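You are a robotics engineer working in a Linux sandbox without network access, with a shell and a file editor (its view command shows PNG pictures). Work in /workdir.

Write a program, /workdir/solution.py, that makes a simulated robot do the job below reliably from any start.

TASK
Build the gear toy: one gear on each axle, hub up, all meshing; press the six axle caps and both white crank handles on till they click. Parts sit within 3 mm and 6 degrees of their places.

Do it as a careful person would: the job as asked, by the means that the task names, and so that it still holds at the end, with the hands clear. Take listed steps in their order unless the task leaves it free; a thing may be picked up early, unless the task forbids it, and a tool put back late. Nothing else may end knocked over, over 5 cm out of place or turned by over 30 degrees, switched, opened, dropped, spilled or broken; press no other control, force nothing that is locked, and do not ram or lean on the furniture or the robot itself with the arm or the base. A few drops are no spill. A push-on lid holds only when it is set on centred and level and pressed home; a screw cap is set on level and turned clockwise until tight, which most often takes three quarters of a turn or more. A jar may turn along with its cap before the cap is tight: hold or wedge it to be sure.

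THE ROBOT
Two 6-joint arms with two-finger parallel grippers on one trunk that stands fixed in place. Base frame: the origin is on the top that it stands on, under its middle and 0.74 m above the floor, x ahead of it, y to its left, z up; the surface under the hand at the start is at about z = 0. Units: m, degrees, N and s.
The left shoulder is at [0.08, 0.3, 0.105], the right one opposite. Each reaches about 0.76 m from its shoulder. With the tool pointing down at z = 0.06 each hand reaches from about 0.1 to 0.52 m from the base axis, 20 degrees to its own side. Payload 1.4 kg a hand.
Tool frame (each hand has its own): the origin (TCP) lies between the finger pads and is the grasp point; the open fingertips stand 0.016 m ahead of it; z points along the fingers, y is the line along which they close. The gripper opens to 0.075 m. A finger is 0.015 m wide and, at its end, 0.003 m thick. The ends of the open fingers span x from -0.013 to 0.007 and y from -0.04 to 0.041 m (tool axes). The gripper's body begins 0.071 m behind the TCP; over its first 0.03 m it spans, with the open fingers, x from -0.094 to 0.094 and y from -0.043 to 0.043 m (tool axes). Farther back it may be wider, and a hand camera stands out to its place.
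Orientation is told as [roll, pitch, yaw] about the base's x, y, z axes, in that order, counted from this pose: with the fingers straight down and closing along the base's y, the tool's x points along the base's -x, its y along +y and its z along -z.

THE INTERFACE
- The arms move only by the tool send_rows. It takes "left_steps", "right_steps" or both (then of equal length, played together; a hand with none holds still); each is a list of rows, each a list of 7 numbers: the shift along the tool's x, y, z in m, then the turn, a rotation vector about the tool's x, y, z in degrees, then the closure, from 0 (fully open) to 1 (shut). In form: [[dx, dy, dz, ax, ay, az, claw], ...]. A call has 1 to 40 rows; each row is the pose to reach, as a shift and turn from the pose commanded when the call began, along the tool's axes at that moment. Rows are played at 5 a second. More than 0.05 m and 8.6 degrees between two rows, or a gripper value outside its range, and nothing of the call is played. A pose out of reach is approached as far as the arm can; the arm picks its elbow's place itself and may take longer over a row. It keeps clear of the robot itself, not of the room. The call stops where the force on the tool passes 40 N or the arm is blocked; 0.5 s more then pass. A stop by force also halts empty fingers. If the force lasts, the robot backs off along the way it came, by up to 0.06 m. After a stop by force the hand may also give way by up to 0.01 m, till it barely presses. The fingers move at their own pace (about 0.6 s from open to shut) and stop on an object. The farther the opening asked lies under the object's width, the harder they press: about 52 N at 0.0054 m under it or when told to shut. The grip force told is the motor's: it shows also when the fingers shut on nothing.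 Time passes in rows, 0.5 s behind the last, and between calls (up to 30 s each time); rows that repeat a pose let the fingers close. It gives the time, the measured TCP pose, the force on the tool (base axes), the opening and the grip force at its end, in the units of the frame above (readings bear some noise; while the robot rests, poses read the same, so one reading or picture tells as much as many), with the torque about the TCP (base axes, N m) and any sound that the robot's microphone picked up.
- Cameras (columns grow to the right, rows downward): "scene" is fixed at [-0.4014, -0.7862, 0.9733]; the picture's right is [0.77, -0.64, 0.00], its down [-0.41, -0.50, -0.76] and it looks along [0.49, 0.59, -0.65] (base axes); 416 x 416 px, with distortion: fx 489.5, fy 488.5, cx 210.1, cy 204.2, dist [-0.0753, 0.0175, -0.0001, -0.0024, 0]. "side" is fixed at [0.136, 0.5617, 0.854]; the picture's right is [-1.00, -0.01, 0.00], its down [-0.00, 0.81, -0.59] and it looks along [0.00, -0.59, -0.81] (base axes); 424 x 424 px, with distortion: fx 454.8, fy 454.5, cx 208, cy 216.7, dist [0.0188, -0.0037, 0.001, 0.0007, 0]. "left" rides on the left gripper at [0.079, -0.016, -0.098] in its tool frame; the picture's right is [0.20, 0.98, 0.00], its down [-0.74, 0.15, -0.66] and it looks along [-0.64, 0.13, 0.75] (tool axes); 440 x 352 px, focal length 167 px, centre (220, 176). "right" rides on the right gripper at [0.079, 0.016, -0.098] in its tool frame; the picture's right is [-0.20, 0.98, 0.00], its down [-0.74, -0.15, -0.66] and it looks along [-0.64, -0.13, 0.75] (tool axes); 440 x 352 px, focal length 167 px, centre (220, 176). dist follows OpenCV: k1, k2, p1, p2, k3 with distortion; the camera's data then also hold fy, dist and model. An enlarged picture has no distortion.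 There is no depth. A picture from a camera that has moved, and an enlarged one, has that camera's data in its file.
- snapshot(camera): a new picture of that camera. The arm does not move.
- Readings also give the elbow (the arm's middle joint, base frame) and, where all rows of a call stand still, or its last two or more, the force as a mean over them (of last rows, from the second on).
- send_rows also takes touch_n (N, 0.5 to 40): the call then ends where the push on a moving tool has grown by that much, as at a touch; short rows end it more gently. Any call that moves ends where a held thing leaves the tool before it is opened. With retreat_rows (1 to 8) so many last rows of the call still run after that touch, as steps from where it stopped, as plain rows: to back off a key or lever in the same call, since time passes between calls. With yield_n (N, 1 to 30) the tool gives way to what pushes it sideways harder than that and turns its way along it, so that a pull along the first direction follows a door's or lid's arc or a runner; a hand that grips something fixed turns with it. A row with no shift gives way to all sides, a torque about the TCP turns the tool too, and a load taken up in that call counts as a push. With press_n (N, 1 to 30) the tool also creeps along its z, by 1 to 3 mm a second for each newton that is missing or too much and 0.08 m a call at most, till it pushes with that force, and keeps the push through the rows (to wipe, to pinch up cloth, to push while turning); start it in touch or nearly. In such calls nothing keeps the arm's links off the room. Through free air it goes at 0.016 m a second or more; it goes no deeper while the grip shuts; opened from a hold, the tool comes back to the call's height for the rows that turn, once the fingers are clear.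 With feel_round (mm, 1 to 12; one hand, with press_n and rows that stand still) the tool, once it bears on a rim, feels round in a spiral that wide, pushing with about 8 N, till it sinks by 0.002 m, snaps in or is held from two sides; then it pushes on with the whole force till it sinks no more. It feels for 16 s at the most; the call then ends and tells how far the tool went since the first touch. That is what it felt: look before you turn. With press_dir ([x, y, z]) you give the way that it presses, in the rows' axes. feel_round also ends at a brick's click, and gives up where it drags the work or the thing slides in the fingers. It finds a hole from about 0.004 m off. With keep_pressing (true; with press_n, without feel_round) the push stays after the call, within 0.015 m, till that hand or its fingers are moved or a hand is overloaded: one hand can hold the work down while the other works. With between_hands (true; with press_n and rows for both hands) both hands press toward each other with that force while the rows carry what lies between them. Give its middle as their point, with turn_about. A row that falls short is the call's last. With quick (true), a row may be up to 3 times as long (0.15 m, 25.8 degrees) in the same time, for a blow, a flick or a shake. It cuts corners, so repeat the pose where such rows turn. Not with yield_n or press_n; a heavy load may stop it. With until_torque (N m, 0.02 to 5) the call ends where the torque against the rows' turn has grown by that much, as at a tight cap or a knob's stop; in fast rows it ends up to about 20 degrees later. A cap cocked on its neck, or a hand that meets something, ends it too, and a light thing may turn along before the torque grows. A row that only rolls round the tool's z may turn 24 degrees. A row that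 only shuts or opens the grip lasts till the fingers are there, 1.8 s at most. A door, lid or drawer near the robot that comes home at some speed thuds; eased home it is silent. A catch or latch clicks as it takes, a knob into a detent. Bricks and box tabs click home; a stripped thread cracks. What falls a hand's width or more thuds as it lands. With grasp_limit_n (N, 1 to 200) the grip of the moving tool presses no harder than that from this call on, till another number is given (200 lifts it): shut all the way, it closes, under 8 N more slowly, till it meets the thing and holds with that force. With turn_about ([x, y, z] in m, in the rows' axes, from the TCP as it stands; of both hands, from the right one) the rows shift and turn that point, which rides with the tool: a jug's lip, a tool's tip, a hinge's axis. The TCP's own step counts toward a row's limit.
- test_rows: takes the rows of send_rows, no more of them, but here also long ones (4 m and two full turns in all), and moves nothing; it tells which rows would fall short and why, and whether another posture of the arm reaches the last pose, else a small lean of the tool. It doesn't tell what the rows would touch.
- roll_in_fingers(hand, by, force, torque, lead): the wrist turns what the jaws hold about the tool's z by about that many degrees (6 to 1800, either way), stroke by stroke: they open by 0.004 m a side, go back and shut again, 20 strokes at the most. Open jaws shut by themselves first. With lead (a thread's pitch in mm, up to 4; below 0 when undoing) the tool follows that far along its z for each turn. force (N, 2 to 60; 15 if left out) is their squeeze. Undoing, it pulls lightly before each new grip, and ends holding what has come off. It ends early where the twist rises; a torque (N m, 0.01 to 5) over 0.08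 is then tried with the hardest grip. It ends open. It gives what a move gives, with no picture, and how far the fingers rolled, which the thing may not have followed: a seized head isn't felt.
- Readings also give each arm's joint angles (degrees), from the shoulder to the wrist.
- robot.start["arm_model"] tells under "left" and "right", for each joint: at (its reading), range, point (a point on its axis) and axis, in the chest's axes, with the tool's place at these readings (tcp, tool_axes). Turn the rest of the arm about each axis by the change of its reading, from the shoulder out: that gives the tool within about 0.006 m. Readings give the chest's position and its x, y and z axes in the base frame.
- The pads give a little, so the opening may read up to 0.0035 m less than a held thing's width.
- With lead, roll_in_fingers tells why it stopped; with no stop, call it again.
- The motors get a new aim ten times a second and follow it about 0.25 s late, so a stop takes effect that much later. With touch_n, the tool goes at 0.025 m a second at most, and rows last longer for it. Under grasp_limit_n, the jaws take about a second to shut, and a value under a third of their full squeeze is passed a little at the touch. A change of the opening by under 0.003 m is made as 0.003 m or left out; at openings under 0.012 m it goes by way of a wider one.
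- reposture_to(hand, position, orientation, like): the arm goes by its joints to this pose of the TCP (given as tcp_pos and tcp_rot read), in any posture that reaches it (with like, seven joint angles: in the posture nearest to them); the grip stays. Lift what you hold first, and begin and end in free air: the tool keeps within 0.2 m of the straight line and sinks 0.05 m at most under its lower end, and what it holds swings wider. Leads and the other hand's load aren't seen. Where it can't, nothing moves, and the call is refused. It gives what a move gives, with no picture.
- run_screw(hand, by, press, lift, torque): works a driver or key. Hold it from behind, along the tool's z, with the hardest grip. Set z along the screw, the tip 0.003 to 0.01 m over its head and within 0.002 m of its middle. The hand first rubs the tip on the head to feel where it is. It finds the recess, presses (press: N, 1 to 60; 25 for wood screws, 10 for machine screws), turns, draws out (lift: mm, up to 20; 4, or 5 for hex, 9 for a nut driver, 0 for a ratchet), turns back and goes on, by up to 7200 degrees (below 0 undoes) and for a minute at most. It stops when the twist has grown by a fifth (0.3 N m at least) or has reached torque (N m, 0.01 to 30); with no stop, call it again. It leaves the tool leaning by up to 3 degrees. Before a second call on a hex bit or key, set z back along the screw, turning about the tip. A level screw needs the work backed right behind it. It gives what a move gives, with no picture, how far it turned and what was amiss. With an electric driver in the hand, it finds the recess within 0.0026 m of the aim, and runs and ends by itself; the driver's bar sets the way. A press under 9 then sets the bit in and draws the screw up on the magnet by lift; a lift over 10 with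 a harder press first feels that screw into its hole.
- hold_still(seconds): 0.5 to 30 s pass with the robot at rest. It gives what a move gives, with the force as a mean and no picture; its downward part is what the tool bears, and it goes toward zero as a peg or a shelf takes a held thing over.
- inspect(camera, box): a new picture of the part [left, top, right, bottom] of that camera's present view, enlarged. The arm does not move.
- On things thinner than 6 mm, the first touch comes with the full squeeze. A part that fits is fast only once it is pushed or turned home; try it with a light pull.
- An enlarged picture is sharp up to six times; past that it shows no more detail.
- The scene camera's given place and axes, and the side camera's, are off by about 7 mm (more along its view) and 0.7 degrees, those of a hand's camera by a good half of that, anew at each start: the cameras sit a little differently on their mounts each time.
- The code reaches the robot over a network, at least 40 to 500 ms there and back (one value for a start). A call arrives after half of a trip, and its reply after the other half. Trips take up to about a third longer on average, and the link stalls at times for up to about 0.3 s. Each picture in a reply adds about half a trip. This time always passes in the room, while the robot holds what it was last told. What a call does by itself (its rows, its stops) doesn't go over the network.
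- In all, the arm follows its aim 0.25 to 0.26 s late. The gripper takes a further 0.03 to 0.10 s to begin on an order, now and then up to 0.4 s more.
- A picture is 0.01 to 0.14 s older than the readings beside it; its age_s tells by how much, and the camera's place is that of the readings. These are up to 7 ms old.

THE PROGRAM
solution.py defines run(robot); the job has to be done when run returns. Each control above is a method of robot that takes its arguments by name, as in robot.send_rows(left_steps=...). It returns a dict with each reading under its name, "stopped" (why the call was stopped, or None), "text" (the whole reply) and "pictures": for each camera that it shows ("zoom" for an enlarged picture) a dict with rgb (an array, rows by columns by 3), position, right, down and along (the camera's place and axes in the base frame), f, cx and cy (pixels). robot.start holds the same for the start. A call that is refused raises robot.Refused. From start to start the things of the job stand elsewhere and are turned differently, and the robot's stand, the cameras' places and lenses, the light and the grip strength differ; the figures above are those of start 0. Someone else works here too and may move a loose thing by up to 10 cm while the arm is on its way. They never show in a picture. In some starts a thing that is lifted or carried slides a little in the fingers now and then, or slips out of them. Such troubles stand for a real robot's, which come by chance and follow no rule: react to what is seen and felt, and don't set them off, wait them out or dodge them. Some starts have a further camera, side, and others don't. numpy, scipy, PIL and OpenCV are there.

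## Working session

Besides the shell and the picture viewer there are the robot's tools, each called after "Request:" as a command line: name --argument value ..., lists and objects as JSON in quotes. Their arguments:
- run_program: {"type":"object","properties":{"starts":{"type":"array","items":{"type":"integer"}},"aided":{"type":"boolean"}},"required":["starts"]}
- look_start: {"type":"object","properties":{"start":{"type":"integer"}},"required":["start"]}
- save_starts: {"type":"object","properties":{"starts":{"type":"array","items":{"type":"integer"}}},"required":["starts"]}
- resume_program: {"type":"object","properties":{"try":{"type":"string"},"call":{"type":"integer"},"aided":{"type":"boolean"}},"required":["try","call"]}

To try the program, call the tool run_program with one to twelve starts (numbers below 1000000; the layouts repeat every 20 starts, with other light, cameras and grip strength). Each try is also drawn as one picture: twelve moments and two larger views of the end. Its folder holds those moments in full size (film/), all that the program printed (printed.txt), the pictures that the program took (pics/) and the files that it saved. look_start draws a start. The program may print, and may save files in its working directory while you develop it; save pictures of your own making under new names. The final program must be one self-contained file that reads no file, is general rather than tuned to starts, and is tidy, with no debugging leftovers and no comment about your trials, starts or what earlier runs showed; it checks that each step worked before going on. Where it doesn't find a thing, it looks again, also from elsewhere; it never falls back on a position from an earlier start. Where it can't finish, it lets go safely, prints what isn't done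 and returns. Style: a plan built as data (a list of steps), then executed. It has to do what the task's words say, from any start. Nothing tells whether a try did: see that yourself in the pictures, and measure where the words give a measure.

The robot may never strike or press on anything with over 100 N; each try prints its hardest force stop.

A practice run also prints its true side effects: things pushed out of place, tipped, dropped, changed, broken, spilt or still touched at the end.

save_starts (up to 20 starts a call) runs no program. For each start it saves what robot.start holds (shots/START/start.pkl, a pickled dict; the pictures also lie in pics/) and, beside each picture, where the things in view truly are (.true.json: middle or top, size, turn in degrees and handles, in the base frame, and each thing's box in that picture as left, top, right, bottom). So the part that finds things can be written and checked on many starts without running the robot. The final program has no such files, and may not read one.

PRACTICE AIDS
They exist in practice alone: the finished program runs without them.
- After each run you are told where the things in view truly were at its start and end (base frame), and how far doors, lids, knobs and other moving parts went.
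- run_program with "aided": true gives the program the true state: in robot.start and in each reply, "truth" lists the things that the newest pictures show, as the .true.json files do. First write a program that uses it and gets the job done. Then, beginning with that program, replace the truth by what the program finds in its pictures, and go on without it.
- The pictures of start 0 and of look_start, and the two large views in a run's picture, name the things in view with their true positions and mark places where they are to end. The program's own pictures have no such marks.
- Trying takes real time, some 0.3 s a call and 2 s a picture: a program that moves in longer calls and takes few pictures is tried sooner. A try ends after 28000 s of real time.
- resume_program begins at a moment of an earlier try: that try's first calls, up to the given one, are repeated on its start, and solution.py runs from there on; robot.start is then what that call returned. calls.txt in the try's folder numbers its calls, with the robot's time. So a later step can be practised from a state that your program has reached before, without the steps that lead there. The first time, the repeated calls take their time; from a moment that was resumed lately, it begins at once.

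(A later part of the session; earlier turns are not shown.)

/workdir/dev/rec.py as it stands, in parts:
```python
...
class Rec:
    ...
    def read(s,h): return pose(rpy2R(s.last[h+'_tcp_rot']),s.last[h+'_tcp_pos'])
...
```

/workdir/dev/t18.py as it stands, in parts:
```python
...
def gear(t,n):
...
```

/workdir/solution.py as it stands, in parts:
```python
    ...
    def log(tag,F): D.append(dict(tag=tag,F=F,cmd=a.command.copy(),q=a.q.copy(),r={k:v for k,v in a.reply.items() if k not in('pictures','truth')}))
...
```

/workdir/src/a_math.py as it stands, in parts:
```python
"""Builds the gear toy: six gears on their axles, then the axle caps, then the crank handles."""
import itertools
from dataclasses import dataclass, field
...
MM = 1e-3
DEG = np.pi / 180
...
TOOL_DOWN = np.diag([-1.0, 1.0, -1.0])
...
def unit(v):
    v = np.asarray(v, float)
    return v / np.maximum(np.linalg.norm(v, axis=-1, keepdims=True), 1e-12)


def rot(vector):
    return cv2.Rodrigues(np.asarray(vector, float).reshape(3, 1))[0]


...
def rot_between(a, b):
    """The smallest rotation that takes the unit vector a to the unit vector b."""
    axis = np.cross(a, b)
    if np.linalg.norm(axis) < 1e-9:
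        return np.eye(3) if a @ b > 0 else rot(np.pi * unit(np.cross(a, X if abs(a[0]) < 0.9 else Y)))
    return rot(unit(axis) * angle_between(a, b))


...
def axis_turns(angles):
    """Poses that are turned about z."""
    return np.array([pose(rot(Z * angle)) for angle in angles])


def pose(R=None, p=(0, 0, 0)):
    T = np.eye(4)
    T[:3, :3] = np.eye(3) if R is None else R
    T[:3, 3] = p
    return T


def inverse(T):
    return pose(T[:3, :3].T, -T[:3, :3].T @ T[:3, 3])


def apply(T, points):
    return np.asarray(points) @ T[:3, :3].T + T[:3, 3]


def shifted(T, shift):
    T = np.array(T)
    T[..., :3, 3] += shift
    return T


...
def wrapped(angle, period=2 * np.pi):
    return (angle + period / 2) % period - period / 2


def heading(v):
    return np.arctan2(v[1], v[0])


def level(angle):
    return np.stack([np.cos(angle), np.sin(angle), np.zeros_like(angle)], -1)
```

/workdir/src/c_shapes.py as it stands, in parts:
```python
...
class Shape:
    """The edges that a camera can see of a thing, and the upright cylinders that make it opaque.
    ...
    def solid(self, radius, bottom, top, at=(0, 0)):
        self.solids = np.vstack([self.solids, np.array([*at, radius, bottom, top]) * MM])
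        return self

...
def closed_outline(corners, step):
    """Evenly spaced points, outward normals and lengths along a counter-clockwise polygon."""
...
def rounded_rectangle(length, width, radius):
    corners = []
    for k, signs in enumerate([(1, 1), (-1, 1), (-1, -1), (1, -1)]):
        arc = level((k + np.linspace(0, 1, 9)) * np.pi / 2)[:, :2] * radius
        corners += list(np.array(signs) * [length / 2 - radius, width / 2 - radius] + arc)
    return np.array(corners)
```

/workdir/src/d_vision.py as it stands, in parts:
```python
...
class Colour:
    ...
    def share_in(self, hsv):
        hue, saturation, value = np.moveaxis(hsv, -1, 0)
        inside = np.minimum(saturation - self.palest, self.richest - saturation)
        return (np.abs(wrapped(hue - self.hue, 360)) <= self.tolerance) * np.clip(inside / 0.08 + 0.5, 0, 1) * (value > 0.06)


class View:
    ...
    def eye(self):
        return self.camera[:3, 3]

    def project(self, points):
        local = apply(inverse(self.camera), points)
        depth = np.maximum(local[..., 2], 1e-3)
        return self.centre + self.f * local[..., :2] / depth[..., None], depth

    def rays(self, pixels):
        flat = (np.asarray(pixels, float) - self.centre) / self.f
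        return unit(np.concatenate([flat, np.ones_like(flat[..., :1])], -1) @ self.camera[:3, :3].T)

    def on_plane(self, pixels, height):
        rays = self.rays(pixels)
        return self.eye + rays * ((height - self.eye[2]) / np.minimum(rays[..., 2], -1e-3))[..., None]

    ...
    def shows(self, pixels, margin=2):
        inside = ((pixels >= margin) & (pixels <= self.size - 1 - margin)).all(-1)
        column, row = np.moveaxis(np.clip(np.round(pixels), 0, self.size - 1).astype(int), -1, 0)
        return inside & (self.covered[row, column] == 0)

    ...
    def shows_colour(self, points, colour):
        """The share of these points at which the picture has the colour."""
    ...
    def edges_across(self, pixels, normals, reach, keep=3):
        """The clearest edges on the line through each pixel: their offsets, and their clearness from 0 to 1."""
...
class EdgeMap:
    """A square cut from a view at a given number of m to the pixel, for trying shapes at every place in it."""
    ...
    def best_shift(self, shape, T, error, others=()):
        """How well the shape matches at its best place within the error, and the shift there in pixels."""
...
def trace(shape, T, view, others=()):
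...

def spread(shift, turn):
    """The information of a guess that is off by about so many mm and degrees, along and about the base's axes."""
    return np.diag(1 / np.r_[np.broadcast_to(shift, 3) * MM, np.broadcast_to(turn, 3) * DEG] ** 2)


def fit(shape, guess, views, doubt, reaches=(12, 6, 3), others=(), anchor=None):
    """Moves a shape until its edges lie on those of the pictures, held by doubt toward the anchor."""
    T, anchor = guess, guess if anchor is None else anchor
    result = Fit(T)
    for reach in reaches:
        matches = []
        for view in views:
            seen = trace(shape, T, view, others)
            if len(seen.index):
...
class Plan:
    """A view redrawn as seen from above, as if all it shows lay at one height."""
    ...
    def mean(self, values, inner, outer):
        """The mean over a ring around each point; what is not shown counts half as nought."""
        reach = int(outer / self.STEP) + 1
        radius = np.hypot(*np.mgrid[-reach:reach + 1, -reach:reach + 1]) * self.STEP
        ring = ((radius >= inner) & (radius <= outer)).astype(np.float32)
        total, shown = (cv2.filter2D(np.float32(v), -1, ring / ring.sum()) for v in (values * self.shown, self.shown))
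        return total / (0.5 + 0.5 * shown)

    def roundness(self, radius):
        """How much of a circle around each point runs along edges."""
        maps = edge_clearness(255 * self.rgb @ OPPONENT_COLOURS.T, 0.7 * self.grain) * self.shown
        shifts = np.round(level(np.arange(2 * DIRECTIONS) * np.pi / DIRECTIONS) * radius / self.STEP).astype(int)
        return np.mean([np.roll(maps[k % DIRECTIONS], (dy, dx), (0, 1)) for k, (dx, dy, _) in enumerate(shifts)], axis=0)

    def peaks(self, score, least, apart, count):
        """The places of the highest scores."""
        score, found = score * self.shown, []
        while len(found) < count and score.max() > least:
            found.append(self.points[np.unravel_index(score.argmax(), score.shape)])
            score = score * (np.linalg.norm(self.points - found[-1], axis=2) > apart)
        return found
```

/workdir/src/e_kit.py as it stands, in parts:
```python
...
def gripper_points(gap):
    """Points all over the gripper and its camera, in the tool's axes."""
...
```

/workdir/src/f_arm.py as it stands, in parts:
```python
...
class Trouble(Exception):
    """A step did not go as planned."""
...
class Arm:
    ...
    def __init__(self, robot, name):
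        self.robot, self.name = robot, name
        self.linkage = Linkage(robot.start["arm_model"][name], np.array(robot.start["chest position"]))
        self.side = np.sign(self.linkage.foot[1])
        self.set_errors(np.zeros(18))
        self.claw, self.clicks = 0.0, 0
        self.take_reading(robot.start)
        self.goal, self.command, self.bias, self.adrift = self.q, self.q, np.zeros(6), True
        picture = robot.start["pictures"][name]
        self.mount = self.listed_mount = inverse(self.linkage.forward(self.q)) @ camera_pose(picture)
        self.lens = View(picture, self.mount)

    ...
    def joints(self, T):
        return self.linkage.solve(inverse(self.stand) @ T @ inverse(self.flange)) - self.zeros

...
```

```bash
cd /workdir; python - <<'E'
s=open('src/d_vision.py').read()
a=s.index('def spread('); b=s.index('def fit(')
s=s[:a]+'''def spread(shift, turn, axes=np.eye(3)):
    """The information of a guess that is off by about so many mm and degrees, along and about the axes."""
    weights = 1 / np.r_[np.broadcast_to(shift, 3) * MM, np.broadcast_to(turn, 3) * DEG] ** 2
    both = np.kron(np.eye(2), axes)
    return both * weights @ both.T


'''+s[b:]
open('src/d_vision.py','w').write(s)
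E
cat > src/g_find.py <<'E'


# ---------------------------------------------------------------- finding things in pictures

BENCH_LOW, BENCH_HIGH = (-0.06, -0.68), (0.76, 0.68)


def bench_plan(view, height):
    """The view from above, cut down to the part of the bench that it shows."""
    border = np.array(list(itertools.product(*(np.linspace(0, side, 5) for side in view.size))))
    seen = view.on_plane(border, height)[:, :2]
    low, high = np.maximum(seen.min(0), BENCH_LOW), np.minimum(seen.max(0), BENCH_HIGH)
    return Plan(view, height, low, np.maximum(high, low + 0.02))


def base_guesses(marks):
    """Poses of the base that put axles on the most marks. A mark is a point and the axles it may belong to."""
    guesses = []
    for (a, firsts), (b, seconds) in itertools.permutations(marks, 2):
        for i, j in itertools.product(firsts, seconds):
            scale = np.linalg.norm((b - a)[:2]) / max(np.linalg.norm(AXLES[j] - AXLES[i]), 1e-9)
            if i < j and 0.7 < scale < 1.4:
                R = rot(Z * (heading(b - a) - heading(AXLES[j] - AXLES[i])))
                places = a + scale * (AXLES - AXLES[i]) @ R.T
                misses = [np.linalg.norm((places[list(mine)] - p)[:, :2], axis=1).min() for p, mine in marks]
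                middle = (a + b) / 2 - R @ (AXLES[i] + AXLES[j]) / 2
                guesses.append((np.exp(-(np.array(misses) / 0.012) ** 2).sum(), pose(R, [*middle[:2], BOARD_LEVEL])))
    distinct = []
    for _, T in sorted(guesses, key=lambda guess: -guess[0]):
        if len(distinct) < 12 and all(np.abs(apply(T, AXLES) - apply(other, AXLES)).max() > 0.02 for other in distinct):
            distinct.append(T)
    return distinct


def brass_places(view):
    plan = bench_plan(view, BOARD_LEVEL + 6 * MM)
    brass = BRASS.share_in(plan.hsv)
    return plan.peaks(plan.mean(brass, 0, 7 * MM) - plan.mean(brass, 11 * MM, 17 * MM), 0.2, 0.028, 10)


def likely_places(kind, plan):
    """Where the middle of such a part may be."""
    colour = kind.colour.share_in(plan.hsv)
    if kind.teeth:
        score = plan.mean(colour, 0, 0.7 * kind.radius) - plan.mean(colour, 1.25 * kind.radius, 1.6 * kind.radius)
        return plan.peaks(plan.mean(score, 0, 0.4 * kind.radius), 0.4, 1.5 * kind.radius, 3)
    if kind is HANDLE:
        return plan.peaks(plan.mean(colour, 0, 20 * MM) - 1.5 * plan.mean(colour, 32 * MM, 42 * MM), 0.12, 0.025, 5)
    return plan.peaks(plan.roundness(kind.radius - 0.5 * MM) * (plan.mean(colour, 0, 7 * MM) > 0.6), 0.4, 0.014, 8)


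def resting_turns(kind):
    """The ways in which such a part may lie."""
    if kind.teeth:
        leanings = [np.eye(3)] + [rot(level(azimuth) * 17 * DEG) for azimuth in np.arange(8) * np.pi / 4]
        return [R @ rot(Z * 2 * np.pi * k / 5 / kind.teeth) for R in leanings for k in range(5)]
    tilts = {0: 1, 75: 24, 89: 24, 104: 24} if kind is HANDLE else {0: 1, 20: 6, 40: 10, 90: 14, 113: 14, 160: 6, 180: 1}
    return [rot(Z * 2 * np.pi * k / count) @ rot(Y * tilt * DEG) for tilt, count in tilts.items() for k in range(count)]


def merit(found):
    """Edges that agree count for a fit, edges that the picture lacks against it."""
    return found.support * (1 - 0.4 / max(found.share, 0.01))


def reaches_for(view, point, error):
    """Search widths in pixels that narrow down from an error in m."""
    widest = np.clip(error * view.f / np.linalg.norm(point - view.eye), 4, 40)
    return np.geomspace(widest, 3, 2 + int(np.log(widest / 3) / 0.5))


def recognise(kind, view, point, error, others=(), turns=None, tries=4):
    """The best pose for such a part with its middle within the error of the point."""
    resolution, doubt = kind.size / 65, spread((8, 8, 6), 15)
    edges = EdgeMap(view, point, 0.7 * kind.size + error, resolution)
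    across = rot_between(Z, unit(view.eye - point))
    trials = []
    for R in resting_turns(kind) if turns is None else turns:
        T = pose(R, point - R[:, 2] * kind.height / 2)
        score, shift = edges.best_shift(kind.shape, T, error, others)
        ray = edges.view.rays(edges.view.project(point)[0] + shift)
        normal = Z if ray[2] < -0.4 else across[:, 2]
        trials.append((score, shifted(T, view.eye + ray * ((point - view.eye) @ normal) / (ray @ normal) - point)))
    reaches = reaches_for(view, point, 3.5 * resolution)
    fits = [fit(kind.shape, T, [view], doubt, reaches, others) for _, T in sorted(trials, key=lambda t: -t[0])[:tries]]
    best = max(fits, key=merit).pose
    best = with_pin_found(kind, best, view, others) if kind.crank else best
    return fit(kind.shape, best, [view], doubt, (6, 4, 3), others)


def with_pin_found(kind, T, view, others=()):
    """The gear's pose, turned by whole teeth if the picture shows its crank pin elsewhere."""
    def evidence(k):
        place = T @ pose(rot(Z * 2 * np.pi * k / kind.teeth))
        seen = trace(PIN_SHAPE, place, view, [(HUB_SHAPE, place), *others])
        if not len(seen.index):
            return 0.0
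        offsets, clear = view.edges_across(seen.pixels, seen.normals, 3)
        brass = view.shows_colour(apply(place, [(*PIN_AT, z) for z in (15, 17, 19, 21)] * np.full(3, MM)), BRASS)
        return ((clear * np.exp(-0.5 * (offsets / 1.5) ** 2)).max(1) - 0.45 + 0.3 * brass) @ seen.weights

    return T @ pose(rot(Z * 2 * np.pi * max(range(kind.teeth), key=evidence) / kind.teeth))


def is_convincing(kind, found, view, least=0.5):
    core = kind.middle(found.pose) + 0.5 * (apply(found.pose, kind.outline) - kind.middle(found.pose))
    return found.share > least and found.support > 12 and view.shows_colour(core, kind.colour) > 0.5


def find_mat(views):
    """The mat's pose: first where a darker rectangle of its size fits best, then by its edges."""
    total, count = 0, 0
    for view in views:
        plan = Plan(view, MAT_TOP, BENCH_LOW, BENCH_HIGH)
        shade = cv2.GaussianBlur(np.log(plan.hsv[..., 2] + 0.03), (0, 0), 1.5)
        shown = cv2.erode(np.uint8(plan.shown), None, iterations=4)
        total, count = total + np.clip(np.gradient(shade), -0.04, 0.04) * shown, count + shown
    slopes = np.float32(total / np.maximum(count, 1))
    points, normals, _ = closed_outline(rounded_rectangle(*MAT_SIZE), 3)
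    trials = []
    for R in (rot(Z * yaw) for yaw in np.arange(-12, 13, 1.5) * DEG):
        cells = np.round(points @ R[:2, :2].T * MM / Plan.STEP).astype(int)
        reach = np.abs(cells).max(0)
        score = 0
        for slope, weights in zip(slopes, (normals @ R[:2, :2].T).T):
            kernel = np.zeros(2 * reach + 1, np.float32)
            kernel[tuple((cells + reach).T)] = weights
            score = score + cv2.filter2D(slope, -1, kernel, borderType=cv2.BORDER_CONSTANT)
        trials.append((score.max(), pose(R, plan.points[np.unravel_index(score.argmax(), score.shape)])))
    return fit(MAT_SHAPE, max(trials, key=lambda trial: trial[0])[1], views, spread((5, 5, 1), (0.2, 0.2, 1)), (8, 5, 3))
E
cat > src/h_bench.py <<'E'


# ---------------------------------------------------------------- what is where

@dataclass(frozen=True)
class Step:
    """A part of this kind is to sit on this axle, or on the crank pin of this axle's gear."""
    kind: Kind
    axle: int

    def __str__(self):
        return f"{self.kind.name} at axle {self.axle + 1}"


@dataclass(eq=False)
class Part:
    kind: Kind
    pose: np.ndarray

    @property
    def middle(self):
        return self.kind.middle(self.pose)

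    @property
    def outline(self):
        return apply(self.pose, self.kind.outline)

    def prisms(self):
        return [(self.pose @ pose(p=(x, y, 0)), 0, 0, *sizes) for x, y, *sizes in self.kind.bodies]


def slab(T, size):
    """The prism that reaches down from a rounded rectangle."""
    length, width, radius = np.array(size) * MM
    return T, length / 2 - radius, width / 2 - radius, radius, -1, 0


class Solids:
    """Prisms with rounded corners: (pose, half length, half width, radius, bottom, top)."""

    def __init__(self, prisms):
        self.prisms = prisms
        self.frames = np.float32([inverse(prism[0])[:3] for prism in prisms])
        self.sizes = np.float32([prism[1:] for prism in prisms]).T[..., None]
        self.tops = np.array([prism[0][2, 3] + prism[5] for prism in prisms])

    def distances(self, points):
        """From each prism to each point; negative inside."""
        x, y, z = np.moveaxis(self.frames @ np.float32(np.c_[points, np.ones(len(points))].T), 1, 0)
        half_x, half_y, radius, bottom, top = self.sizes

        def corner(a, b):
            return np.sqrt(np.maximum(a, 0) ** 2 + np.maximum(b, 0) ** 2) + np.minimum(np.maximum(a, b), 0)

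        return corner(corner(np.abs(x) - half_x, np.abs(y) - half_y) - radius, np.maximum(bottom - z, z - top))

    def near(self, point, reach):
        return Solids([prism for prism, distance in zip(self.prisms, self.distances([point])[:, 0]) if distance < reach])


class Bench:
    """The toy, the mat and the loose parts, as last seen."""

    POLE_RADIUS, SHOULDER_RADIUS = 0.055, 0.055

    def __init__(self, arms):
        self.arms = arms
        self.base = self.mat = None
        self.loose = []
        self.mounted = {}  # each finished step, and its part's pose on the base

    # -- the toy

    def toy_shape(self):
        shape = Shape().add(BASE_SHAPE, np.zeros(3))
        for axle in AXLES:
            shape.add(AXLE_SHAPE, axle)
        for step, T in self.mounted.items():
            if step.kind.teeth:
                shape.add(HUB_SHAPE, T[:3, 3]).solid(step.kind.radius / MM, 0, WASHER_TOP + DISC_TOP, T[:2, 3] / MM)
            else:
                shape.add(step.kind.shape, T[:3, 3])
        return shape

    def neighbours(self, axle):
        return [step for step in self.mounted if step.kind.teeth and abs(step.axle - axle) == 1]

    def seat(self, step):
        """The pose in which the step's part belongs. A gear has its teeth in the gaps of its neighbour."""
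        axle = AXLES[step.axle]
        if step.kind is CAP:
            return self.base @ pose(p=axle + Z * CAP_SEAT * MM)
        if step.kind is HANDLE:
            return self.base @ self.mounted[Step(TRAIN[step.axle], step.axle)] @ pose(p=np.r_[PIN_AT, HANDLE_SEAT] * MM)
        yaw = 0.0
        for other in self.neighbours(step.axle):
            line = heading(axle - AXLES[other.axle])
            phase = (heading(self.mounted[other][:3, 0]) - line) * other.kind.teeth
            yaw = line + np.pi + (np.pi - wrapped(phase)) / step.kind.teeth
        return self.base @ pose(rot(Z * yaw), axle + Z * WASHER_TOP * MM)

    def mounted_parts(self):
        return [Part(step.kind, self.base @ T) for step, T in self.mounted.items()]

    # -- what is in the way

    def floors(self):
        """The table, the mat and the board."""
        slabs = [(np.eye(4), (4000, 4000, 0)), (self.mat, MAT_SIZE), (self.base, BOARD_SIZE)]
        return [slab(T, size) for T, size in slabs if T is not None]

    def obstacles(self, without=None):
        prisms = self.floors() + [(np.eye(4), 0, 0, self.POLE_RADIUS, 0, 1)]
        prisms += [(pose(p=arm.linkage.foot), 0, 0, self.SHOULDER_RADIUS, -1, 0.09) for arm in self.arms]
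        prisms += [(self.base @ pose(p=axle), 0, 0, AXLE_RADIUS * MM, 0, AXLE_TOP * MM) for axle in AXLES]
        for part in self.loose + self.mounted_parts():
            prisms += part.prisms() if part is not without else []
        return prisms

    def screens(self, point, without=None):
        """What may hide a thing at the point."""
        parts = [part for part in self.loose if part is not without and np.linalg.norm(part.middle - point) < 0.1]
        return [(part.kind.shape, part.pose) for part in parts] + [(self.toy_shape(), self.base)]

    def resting(self, part):
        """The part, moved up or down till it touches what it lies on."""
        floors, lifts = Solids(self.floors()), np.arange(-6, 6.1, 0.25) * MM
        outline = part.outline
        free = [lift for lift in lifts if floors.distances(outline + Z * lift).min() > -0.3 * MM]
        lift = free[0] if free and free[0] > lifts[0] else 0.0
        return Part(part.kind, shifted(part.pose, Z * lift))

    def surface_point(self, view, point, height):
        """Where the line of sight to a point comes within this height of a surface."""
        ray = unit(point - view.eye)
        line = view.eye + ray * ((np.arange(45, -1, -1) * MM + height - view.eye[2]) / min(ray[2], -0.1))[:, None]
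        discs = [part.prisms()[0] for part in self.mounted_parts() if part.kind.teeth]
        return line[np.argmax(Solids(self.floors() + discs).distances(line - Z * height).min(0) < 0.5 * MM)]
E
cat > src/i_plan.py <<'E'


# ---------------------------------------------------------------- choosing grasps and routes

RELAY_COST = 4.0
OPENINGS = ((8 * MM, 0.0), (4.5 * MM, 1.0))  # the play between the open fingers and the part, and its cost


@dataclass
class Grasp:
    cost: float = np.inf
    arm: Arm = None
    tool: np.ndarray = None
    gap: float = OPEN


@functools.cache
def gripper_model(gap):
    """Points of the gripper, and the room that each needs: the more, the farther it is from the fingertips."""
    points = gripper_points(gap)
    return points, 0.05 * np.maximum(np.linalg.norm(points - FINGERTIP, axis=1) - 0.025, 0)


@functools.cache
def holds_for(kind):
    """Tool poses in the part's frame that differ by more than a turn under which the part looks the same."""
    best, lowest, passing = kind.grip
    phases = np.linspace(0, 2 * np.pi / kind.teeth, 36 // kind.teeth, endpoint=False) if kind.teeth else [0.0]
    holds = []
    for tilt in (np.arange(-30, 50, 7.5) if kind.teeth else np.arange(-180, 180, 7.5)) * DEG:
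        R = rot(-Y * tilt) @ TOOL_DOWN
        height = max(best, lowest + passing * np.cos(tilt) + FINGERTIP_HALF_WIDTH * abs(np.sin(tilt)))
        holds += list(axis_turns(phases) @ pose(R, Z * height - R @ (FINGERTIP - Z * passing)))
    return holds


@functools.cache
def spins_for(kind):
    return axis_turns(np.linspace(0, 2 * np.pi, kind.teeth or 36, endpoint=False))


def squared(kind, T):
    """The same pose of a round part, with its y axis level."""
    if kind.teeth:
        return T
    across = unit(np.cross(Z, T[:3, 2])) if abs(T[2, 2]) < 0.99 else unit(np.cross(T[:3, 2], X))
    return pose(np.c_[np.cross(across, T[:3, 2]), across, T[:3, 2]], T[:3, 3])


def posture_costs(arm, tools, rise):
    """How awkward these tool poses are for the arm, which also has to hover above them."""
    q = arm.joints(tools)
    margin = np.minimum(arm.linkage.margin(q), arm.linkage.margin(arm.joints(shifted(tools, Z * rise))))
    tilt = np.arctan2(-tools[:, 2, 0], -tools[:, 2, 2])
    costs = (np.exp(-np.maximum(margin, 0) / (6 * DEG)) * 2 + ((tilt - 5 * DEG) / (30 * DEG)) ** 2
             + (q[:, 4] / (50 * DEG)) ** 2 + (q[:, 5] / (120 * DEG)) ** 2)
    for T in arm.shunned:
        alike = np.einsum("nij,ij->n", tools[:, :3, :3], T[:3, :3]) > 1 + 2 * np.cos(14 * DEG)
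        costs += 8 * alike * (np.linalg.norm(tools[:, :3, 3] - T[:3, 3], axis=1) < 0.025)
    wrist = (tools[:, :3, 3] - 0.17 * tools[:, :3, 2] - 0.044 * tools[:, :3, 0])[:, None, :2]
    links = wrist + (arm.linkage.foot[:2] - wrist) * np.linspace(0, 0.8, 9)[:, None]
    clear = np.linalg.norm(links, axis=2).min(1) > Bench.POLE_RADIUS + 0.045
    return np.where((margin > 3 * DEG) & clear & (tools[:, 2, 2] < -0.4), costs, np.inf)


class Site:
    """A pose of a part at which it is to be taken or left, with what stands around it."""

    def __init__(self, part, obstacles, weight=0.7):
        self.kind, self.pose, self.weight = part.kind, squared(part.kind, part.pose), weight
        self.solids = Solids(obstacles).near(part.middle, 0.22)
        self.beside = self.solids.tops > part.outline[:, 2].min() + 2.5 * MM
        self.rise = 0.045 if part.kind.teeth else 0.025

    def crowding(self, tool, gap):
        points, room = gripper_model(gap)
        clearances = (self.solids.distances(apply(tool, points)) - room).min(1)
        if clearances.min() < -0.8 * MM:
            return np.inf
        return 2 * (np.maximum(1 - clearances[self.beside] / (3 * MM), 0) ** 2).sum()

    def grasp(self, arm, hold, near=None):
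        """The best grasp with this hold, if possible near some joint angles."""
        tools = self.pose @ spins_for(self.kind) @ hold
        costs, best = self.weight * posture_costs(arm, tools, self.rise), Grasp()
        if near is not None:
            costs += np.minimum(np.abs(arm.joints(tools) - near).max(1) / (10 * DEG), 1.5)
        for k, (play, extra) in itertools.product(np.argsort(costs)[:14], OPENINGS):
            if costs[k] + extra + 0.25 < best.cost:
                cost = costs[k] + extra + self.crowding(tools[k], self.kind.width + play)
                best = Grasp(cost, arm, tools[k], self.kind.width + play) if cost < best.cost else best
        return best

    def costs(self, arms, wanted=True):
        """For each arm and hold, the cost of its best grasp."""
        choices = list(itertools.product(arms, holds_for(self.kind)))
        return np.array([self.grasp(*choice).cost if needed else np.inf
                         for choice, needed in zip(choices, np.broadcast_to(wanted, len(choices)))])


def pick_site(bench, part):
    part_at_rest = bench.resting(part)
    return Site(part_at_rest, bench.obstacles(without=part) + part_at_rest.prisms())


def seat_site(bench, step, part=None):
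    return Site(Part(step.kind, bench.seat(step)), bench.obstacles(without=part), weight=1.5)


def free_spots(bench, part, count=7):
    """Roomy places on the mat or the table, far apart."""
    radius = part.kind.size / 2
    grid = np.array(list(itertools.product(np.arange(0.12, 0.55, 0.012), np.arange(-0.3, 0.3, 0.012), [0.0])))
    solids = Solids(bench.obstacles(without=part))
    to_mat = solids.distances(grid)[1]
    grid[to_mat < 0, 2] = MAT_TOP
    room = solids.distances(grid + Z * 5 * MM)[2:].min(0)
    edge = np.abs(Solids([(*bench.floors()[1][:4], -1, 1)]).distances(grid)[0])
    score = np.minimum(np.minimum(room - radius, 0.05), 3 * (edge - radius)) - 0.03 * np.hypot(grid[:, 0] - 0.3, grid[:, 1])
    score[(room < radius + 8 * MM) | (edge < radius + 3 * MM)] = -np.inf
    spots = []
    while len(spots) < count and np.isfinite(score.max()):
        spots.append(grid[score.argmax()])
        score[np.linalg.norm(grid - spots[-1], axis=1) < 0.09] = -np.inf
    return spots


def layovers(bench, part):
    """Ways to put a part down for a new grasp: the site where it is let go, and the one where it comes to lie."""
    kind, obstacles = part.kind, bench.obstacles(without=part)
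    tilts = [(0, 0)]
    if part.pose[2, 2] < 0.5:
        tilts += {HANDLE: [(89, 89)], CAP: [(32, 0), (110, 110)]}.get(kind, [])

    def site(spot, tilt, azimuth):
        R = rot(Z * azimuth) @ rot(Y * tilt * DEG)
        origin = spot - R[:, 2] * [1, 1, 0] * kind.height / 2 - Z * (kind.outline @ R[2]).min()
        there = Part(kind, pose(R, origin))
        return Site(there, obstacles + (there.prisms()[:1] if kind.teeth else []))

    found = []
    for spot, (left_at, lies_at) in itertools.product(free_spots(bench, part), tilts):
        for azimuth in np.linspace(0, 2 * np.pi, 8 if left_at else 1, endpoint=False):
            left = site(spot, left_at, azimuth)
            found.append((left, left if left_at == lies_at else site(spot, lies_at, 0.0)))
    return found


@dataclass
class Route:
    """How a part is taken, and where it is put down on its way, if anywhere."""
    cost: float
    part: Part
    arm: Arm
    hold: np.ndarray
    layover: Site = None


def best_route(bench, parts, step):
    """The cheapest way to get one of these parts to the step's seat."""
    choices = list(itertools.product(bench.arms, holds_for(step.kind)))
    seating = seat_site(bench, step).costs(bench.arms)
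    picking = {part: pick_site(bench, part).costs(bench.arms) for part in parts}

    def route(part, leaving, extra=0.0, layover=None):
        costs = picking[part] + leaving + extra
        return Route(costs.min(), part, *choices[costs.argmin()], layover)

    best = min((route(part, seating) for part in parts), key=lambda r: r.cost)
    part = min(parts, key=lambda p: picking[p].min() - 3 * p.pose[2, 2])
    if best.cost > RELAY_COST + picking[part].min() + seating.min() + 1.5:
        stops = layovers(bench, part)
        tables = {site: site.costs(bench.arms) for site in set(itertools.chain(*stops))}
        leaving, taking = (np.array([tables[stop[k]] for stop in stops]) for k in range(2))
        remaining = (taking + seating).min(1)
        for _ in range(2):
            onward = (leaving + remaining[:, None]).min(0) + RELAY_COST
            remaining = np.minimum(remaining, (taking + onward).min(1))
        best = min([best] + [route(part, costs, RELAY_COST + rest, stop[0])
                             for stop, costs, rest in zip(stops, leaving, remaining)], key=lambda r: r.cost)
    if not np.isfinite(best.cost):
        raise Trouble(f"no grasp gets the {step.kind.name} to its place")
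    return best
E
sed -i 's/^import itertools/import functools\nimport itertools/' src/a_math.py
sed -i 's/        self.claw, self.clicks = 0.0, 0/        self.claw, self.clicks = 0.0, 0\n        self.shunned = []  # grasps that did not work/' src/f_arm.py
cat > dev/load.py <<'E'
import glob
LEVEL=[1]; LOG=[]
def note(*a,level=1):
    s=' '.join(np.array2string(x,precision=2,suppress_small=True,max_line_width=200) if isinstance(x,np.ndarray) else '%.2f'%x if isinstance(x,(float,np.floating)) else str(x) for x in a)
    LOG.append(s)
    if NOTEFILE: open(NOTEFILE[0],'a').write(NOTEFILE[1]()+' '+s+'\n')
    elif level<=LEVEL[0]: print(s)
NOTEFILE=[]
def keep(*a,**k): pass
for _f in sorted(glob.glob('/workdir/src/*.py')):
    exec(compile(open(_f).read(),_f,'exec'))
import pickle, json, os, sys, time
np.set_printoptions(precision=4,suppress=True,linewidth=170)
def start_of(s): return pickle.load(open(f'/workdir/shots/{s}/start.pkl','rb'))
E
cd dev; python - <<'E'
import json,glob
f=sorted(glob.glob(f'/workdir/shots/15/pics/*scene*.true.json'))[0]; T=json.load(open(f)); T=T['things'] if isinstance(T,dict) else T
for t in T[7:14]: print(t)
E
```

```text
{'name': 'axle cap', 'centre': [0.243, 0.271, 0.016], 'size': [0.019, 0.019, 0.014], 'yaw': 86.0, 'tilt': 0, 'foot_top_z': [0.009, 0.024], 'box': [156, 281, 165, 290]}
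{'name': 'axle cap', 'centre': [0.182, 0.221, 0.007], 'size': [0.019, 0.019, 0.014], 'yaw': -1.0, 'tilt': 180, 'foot_top_z': [0.0, 0.015]}
{'name': 'axle cap', 'centre': [0.192, -0.047, 0.009], 'size': [0.019, 0.019, 0.014], 'yaw': 81.0, 'tilt': 113, 'foot_top_z': [-0.004, 0.023], 'box': [267, 237, 276, 244]}
{'name': 'axle cap', 'centre': [0.183, -0.015, 0.007], 'size': [0.019, 0.019, 0.014], 'yaw': -43.0, 'tilt': 180, 'foot_top_z': [0.0, 0.015], 'box': [262, 244, 270, 252]}
{'name': 'axle cap', 'centre': [0.255, -0.013, 0.016], 'size': [0.019, 0.019, 0.014], 'yaw': -26.0, 'tilt': 0, 'foot_top_z': [0.009, 0.024], 'box': [242, 229, 250, 237]}
{'name': 'axle cap', 'centre': [0.28, 0.029, 0.016], 'size': [0.019, 0.019, 0.014], 'yaw': -76.0, 'tilt': 0, 'foot_top_z': [0.009, 0.024], 'box': [224, 231, 232, 238]}
{'name': 'crank handle', 'centre': [0.397, 0.275, 0.016], 'size': [0.014, 0.014, 0.044], 'yaw': -30.0, 'tilt': 88, 'foot_top_z': [0.008, 0.023], 'box': [120, 244, 126, 259]}
```

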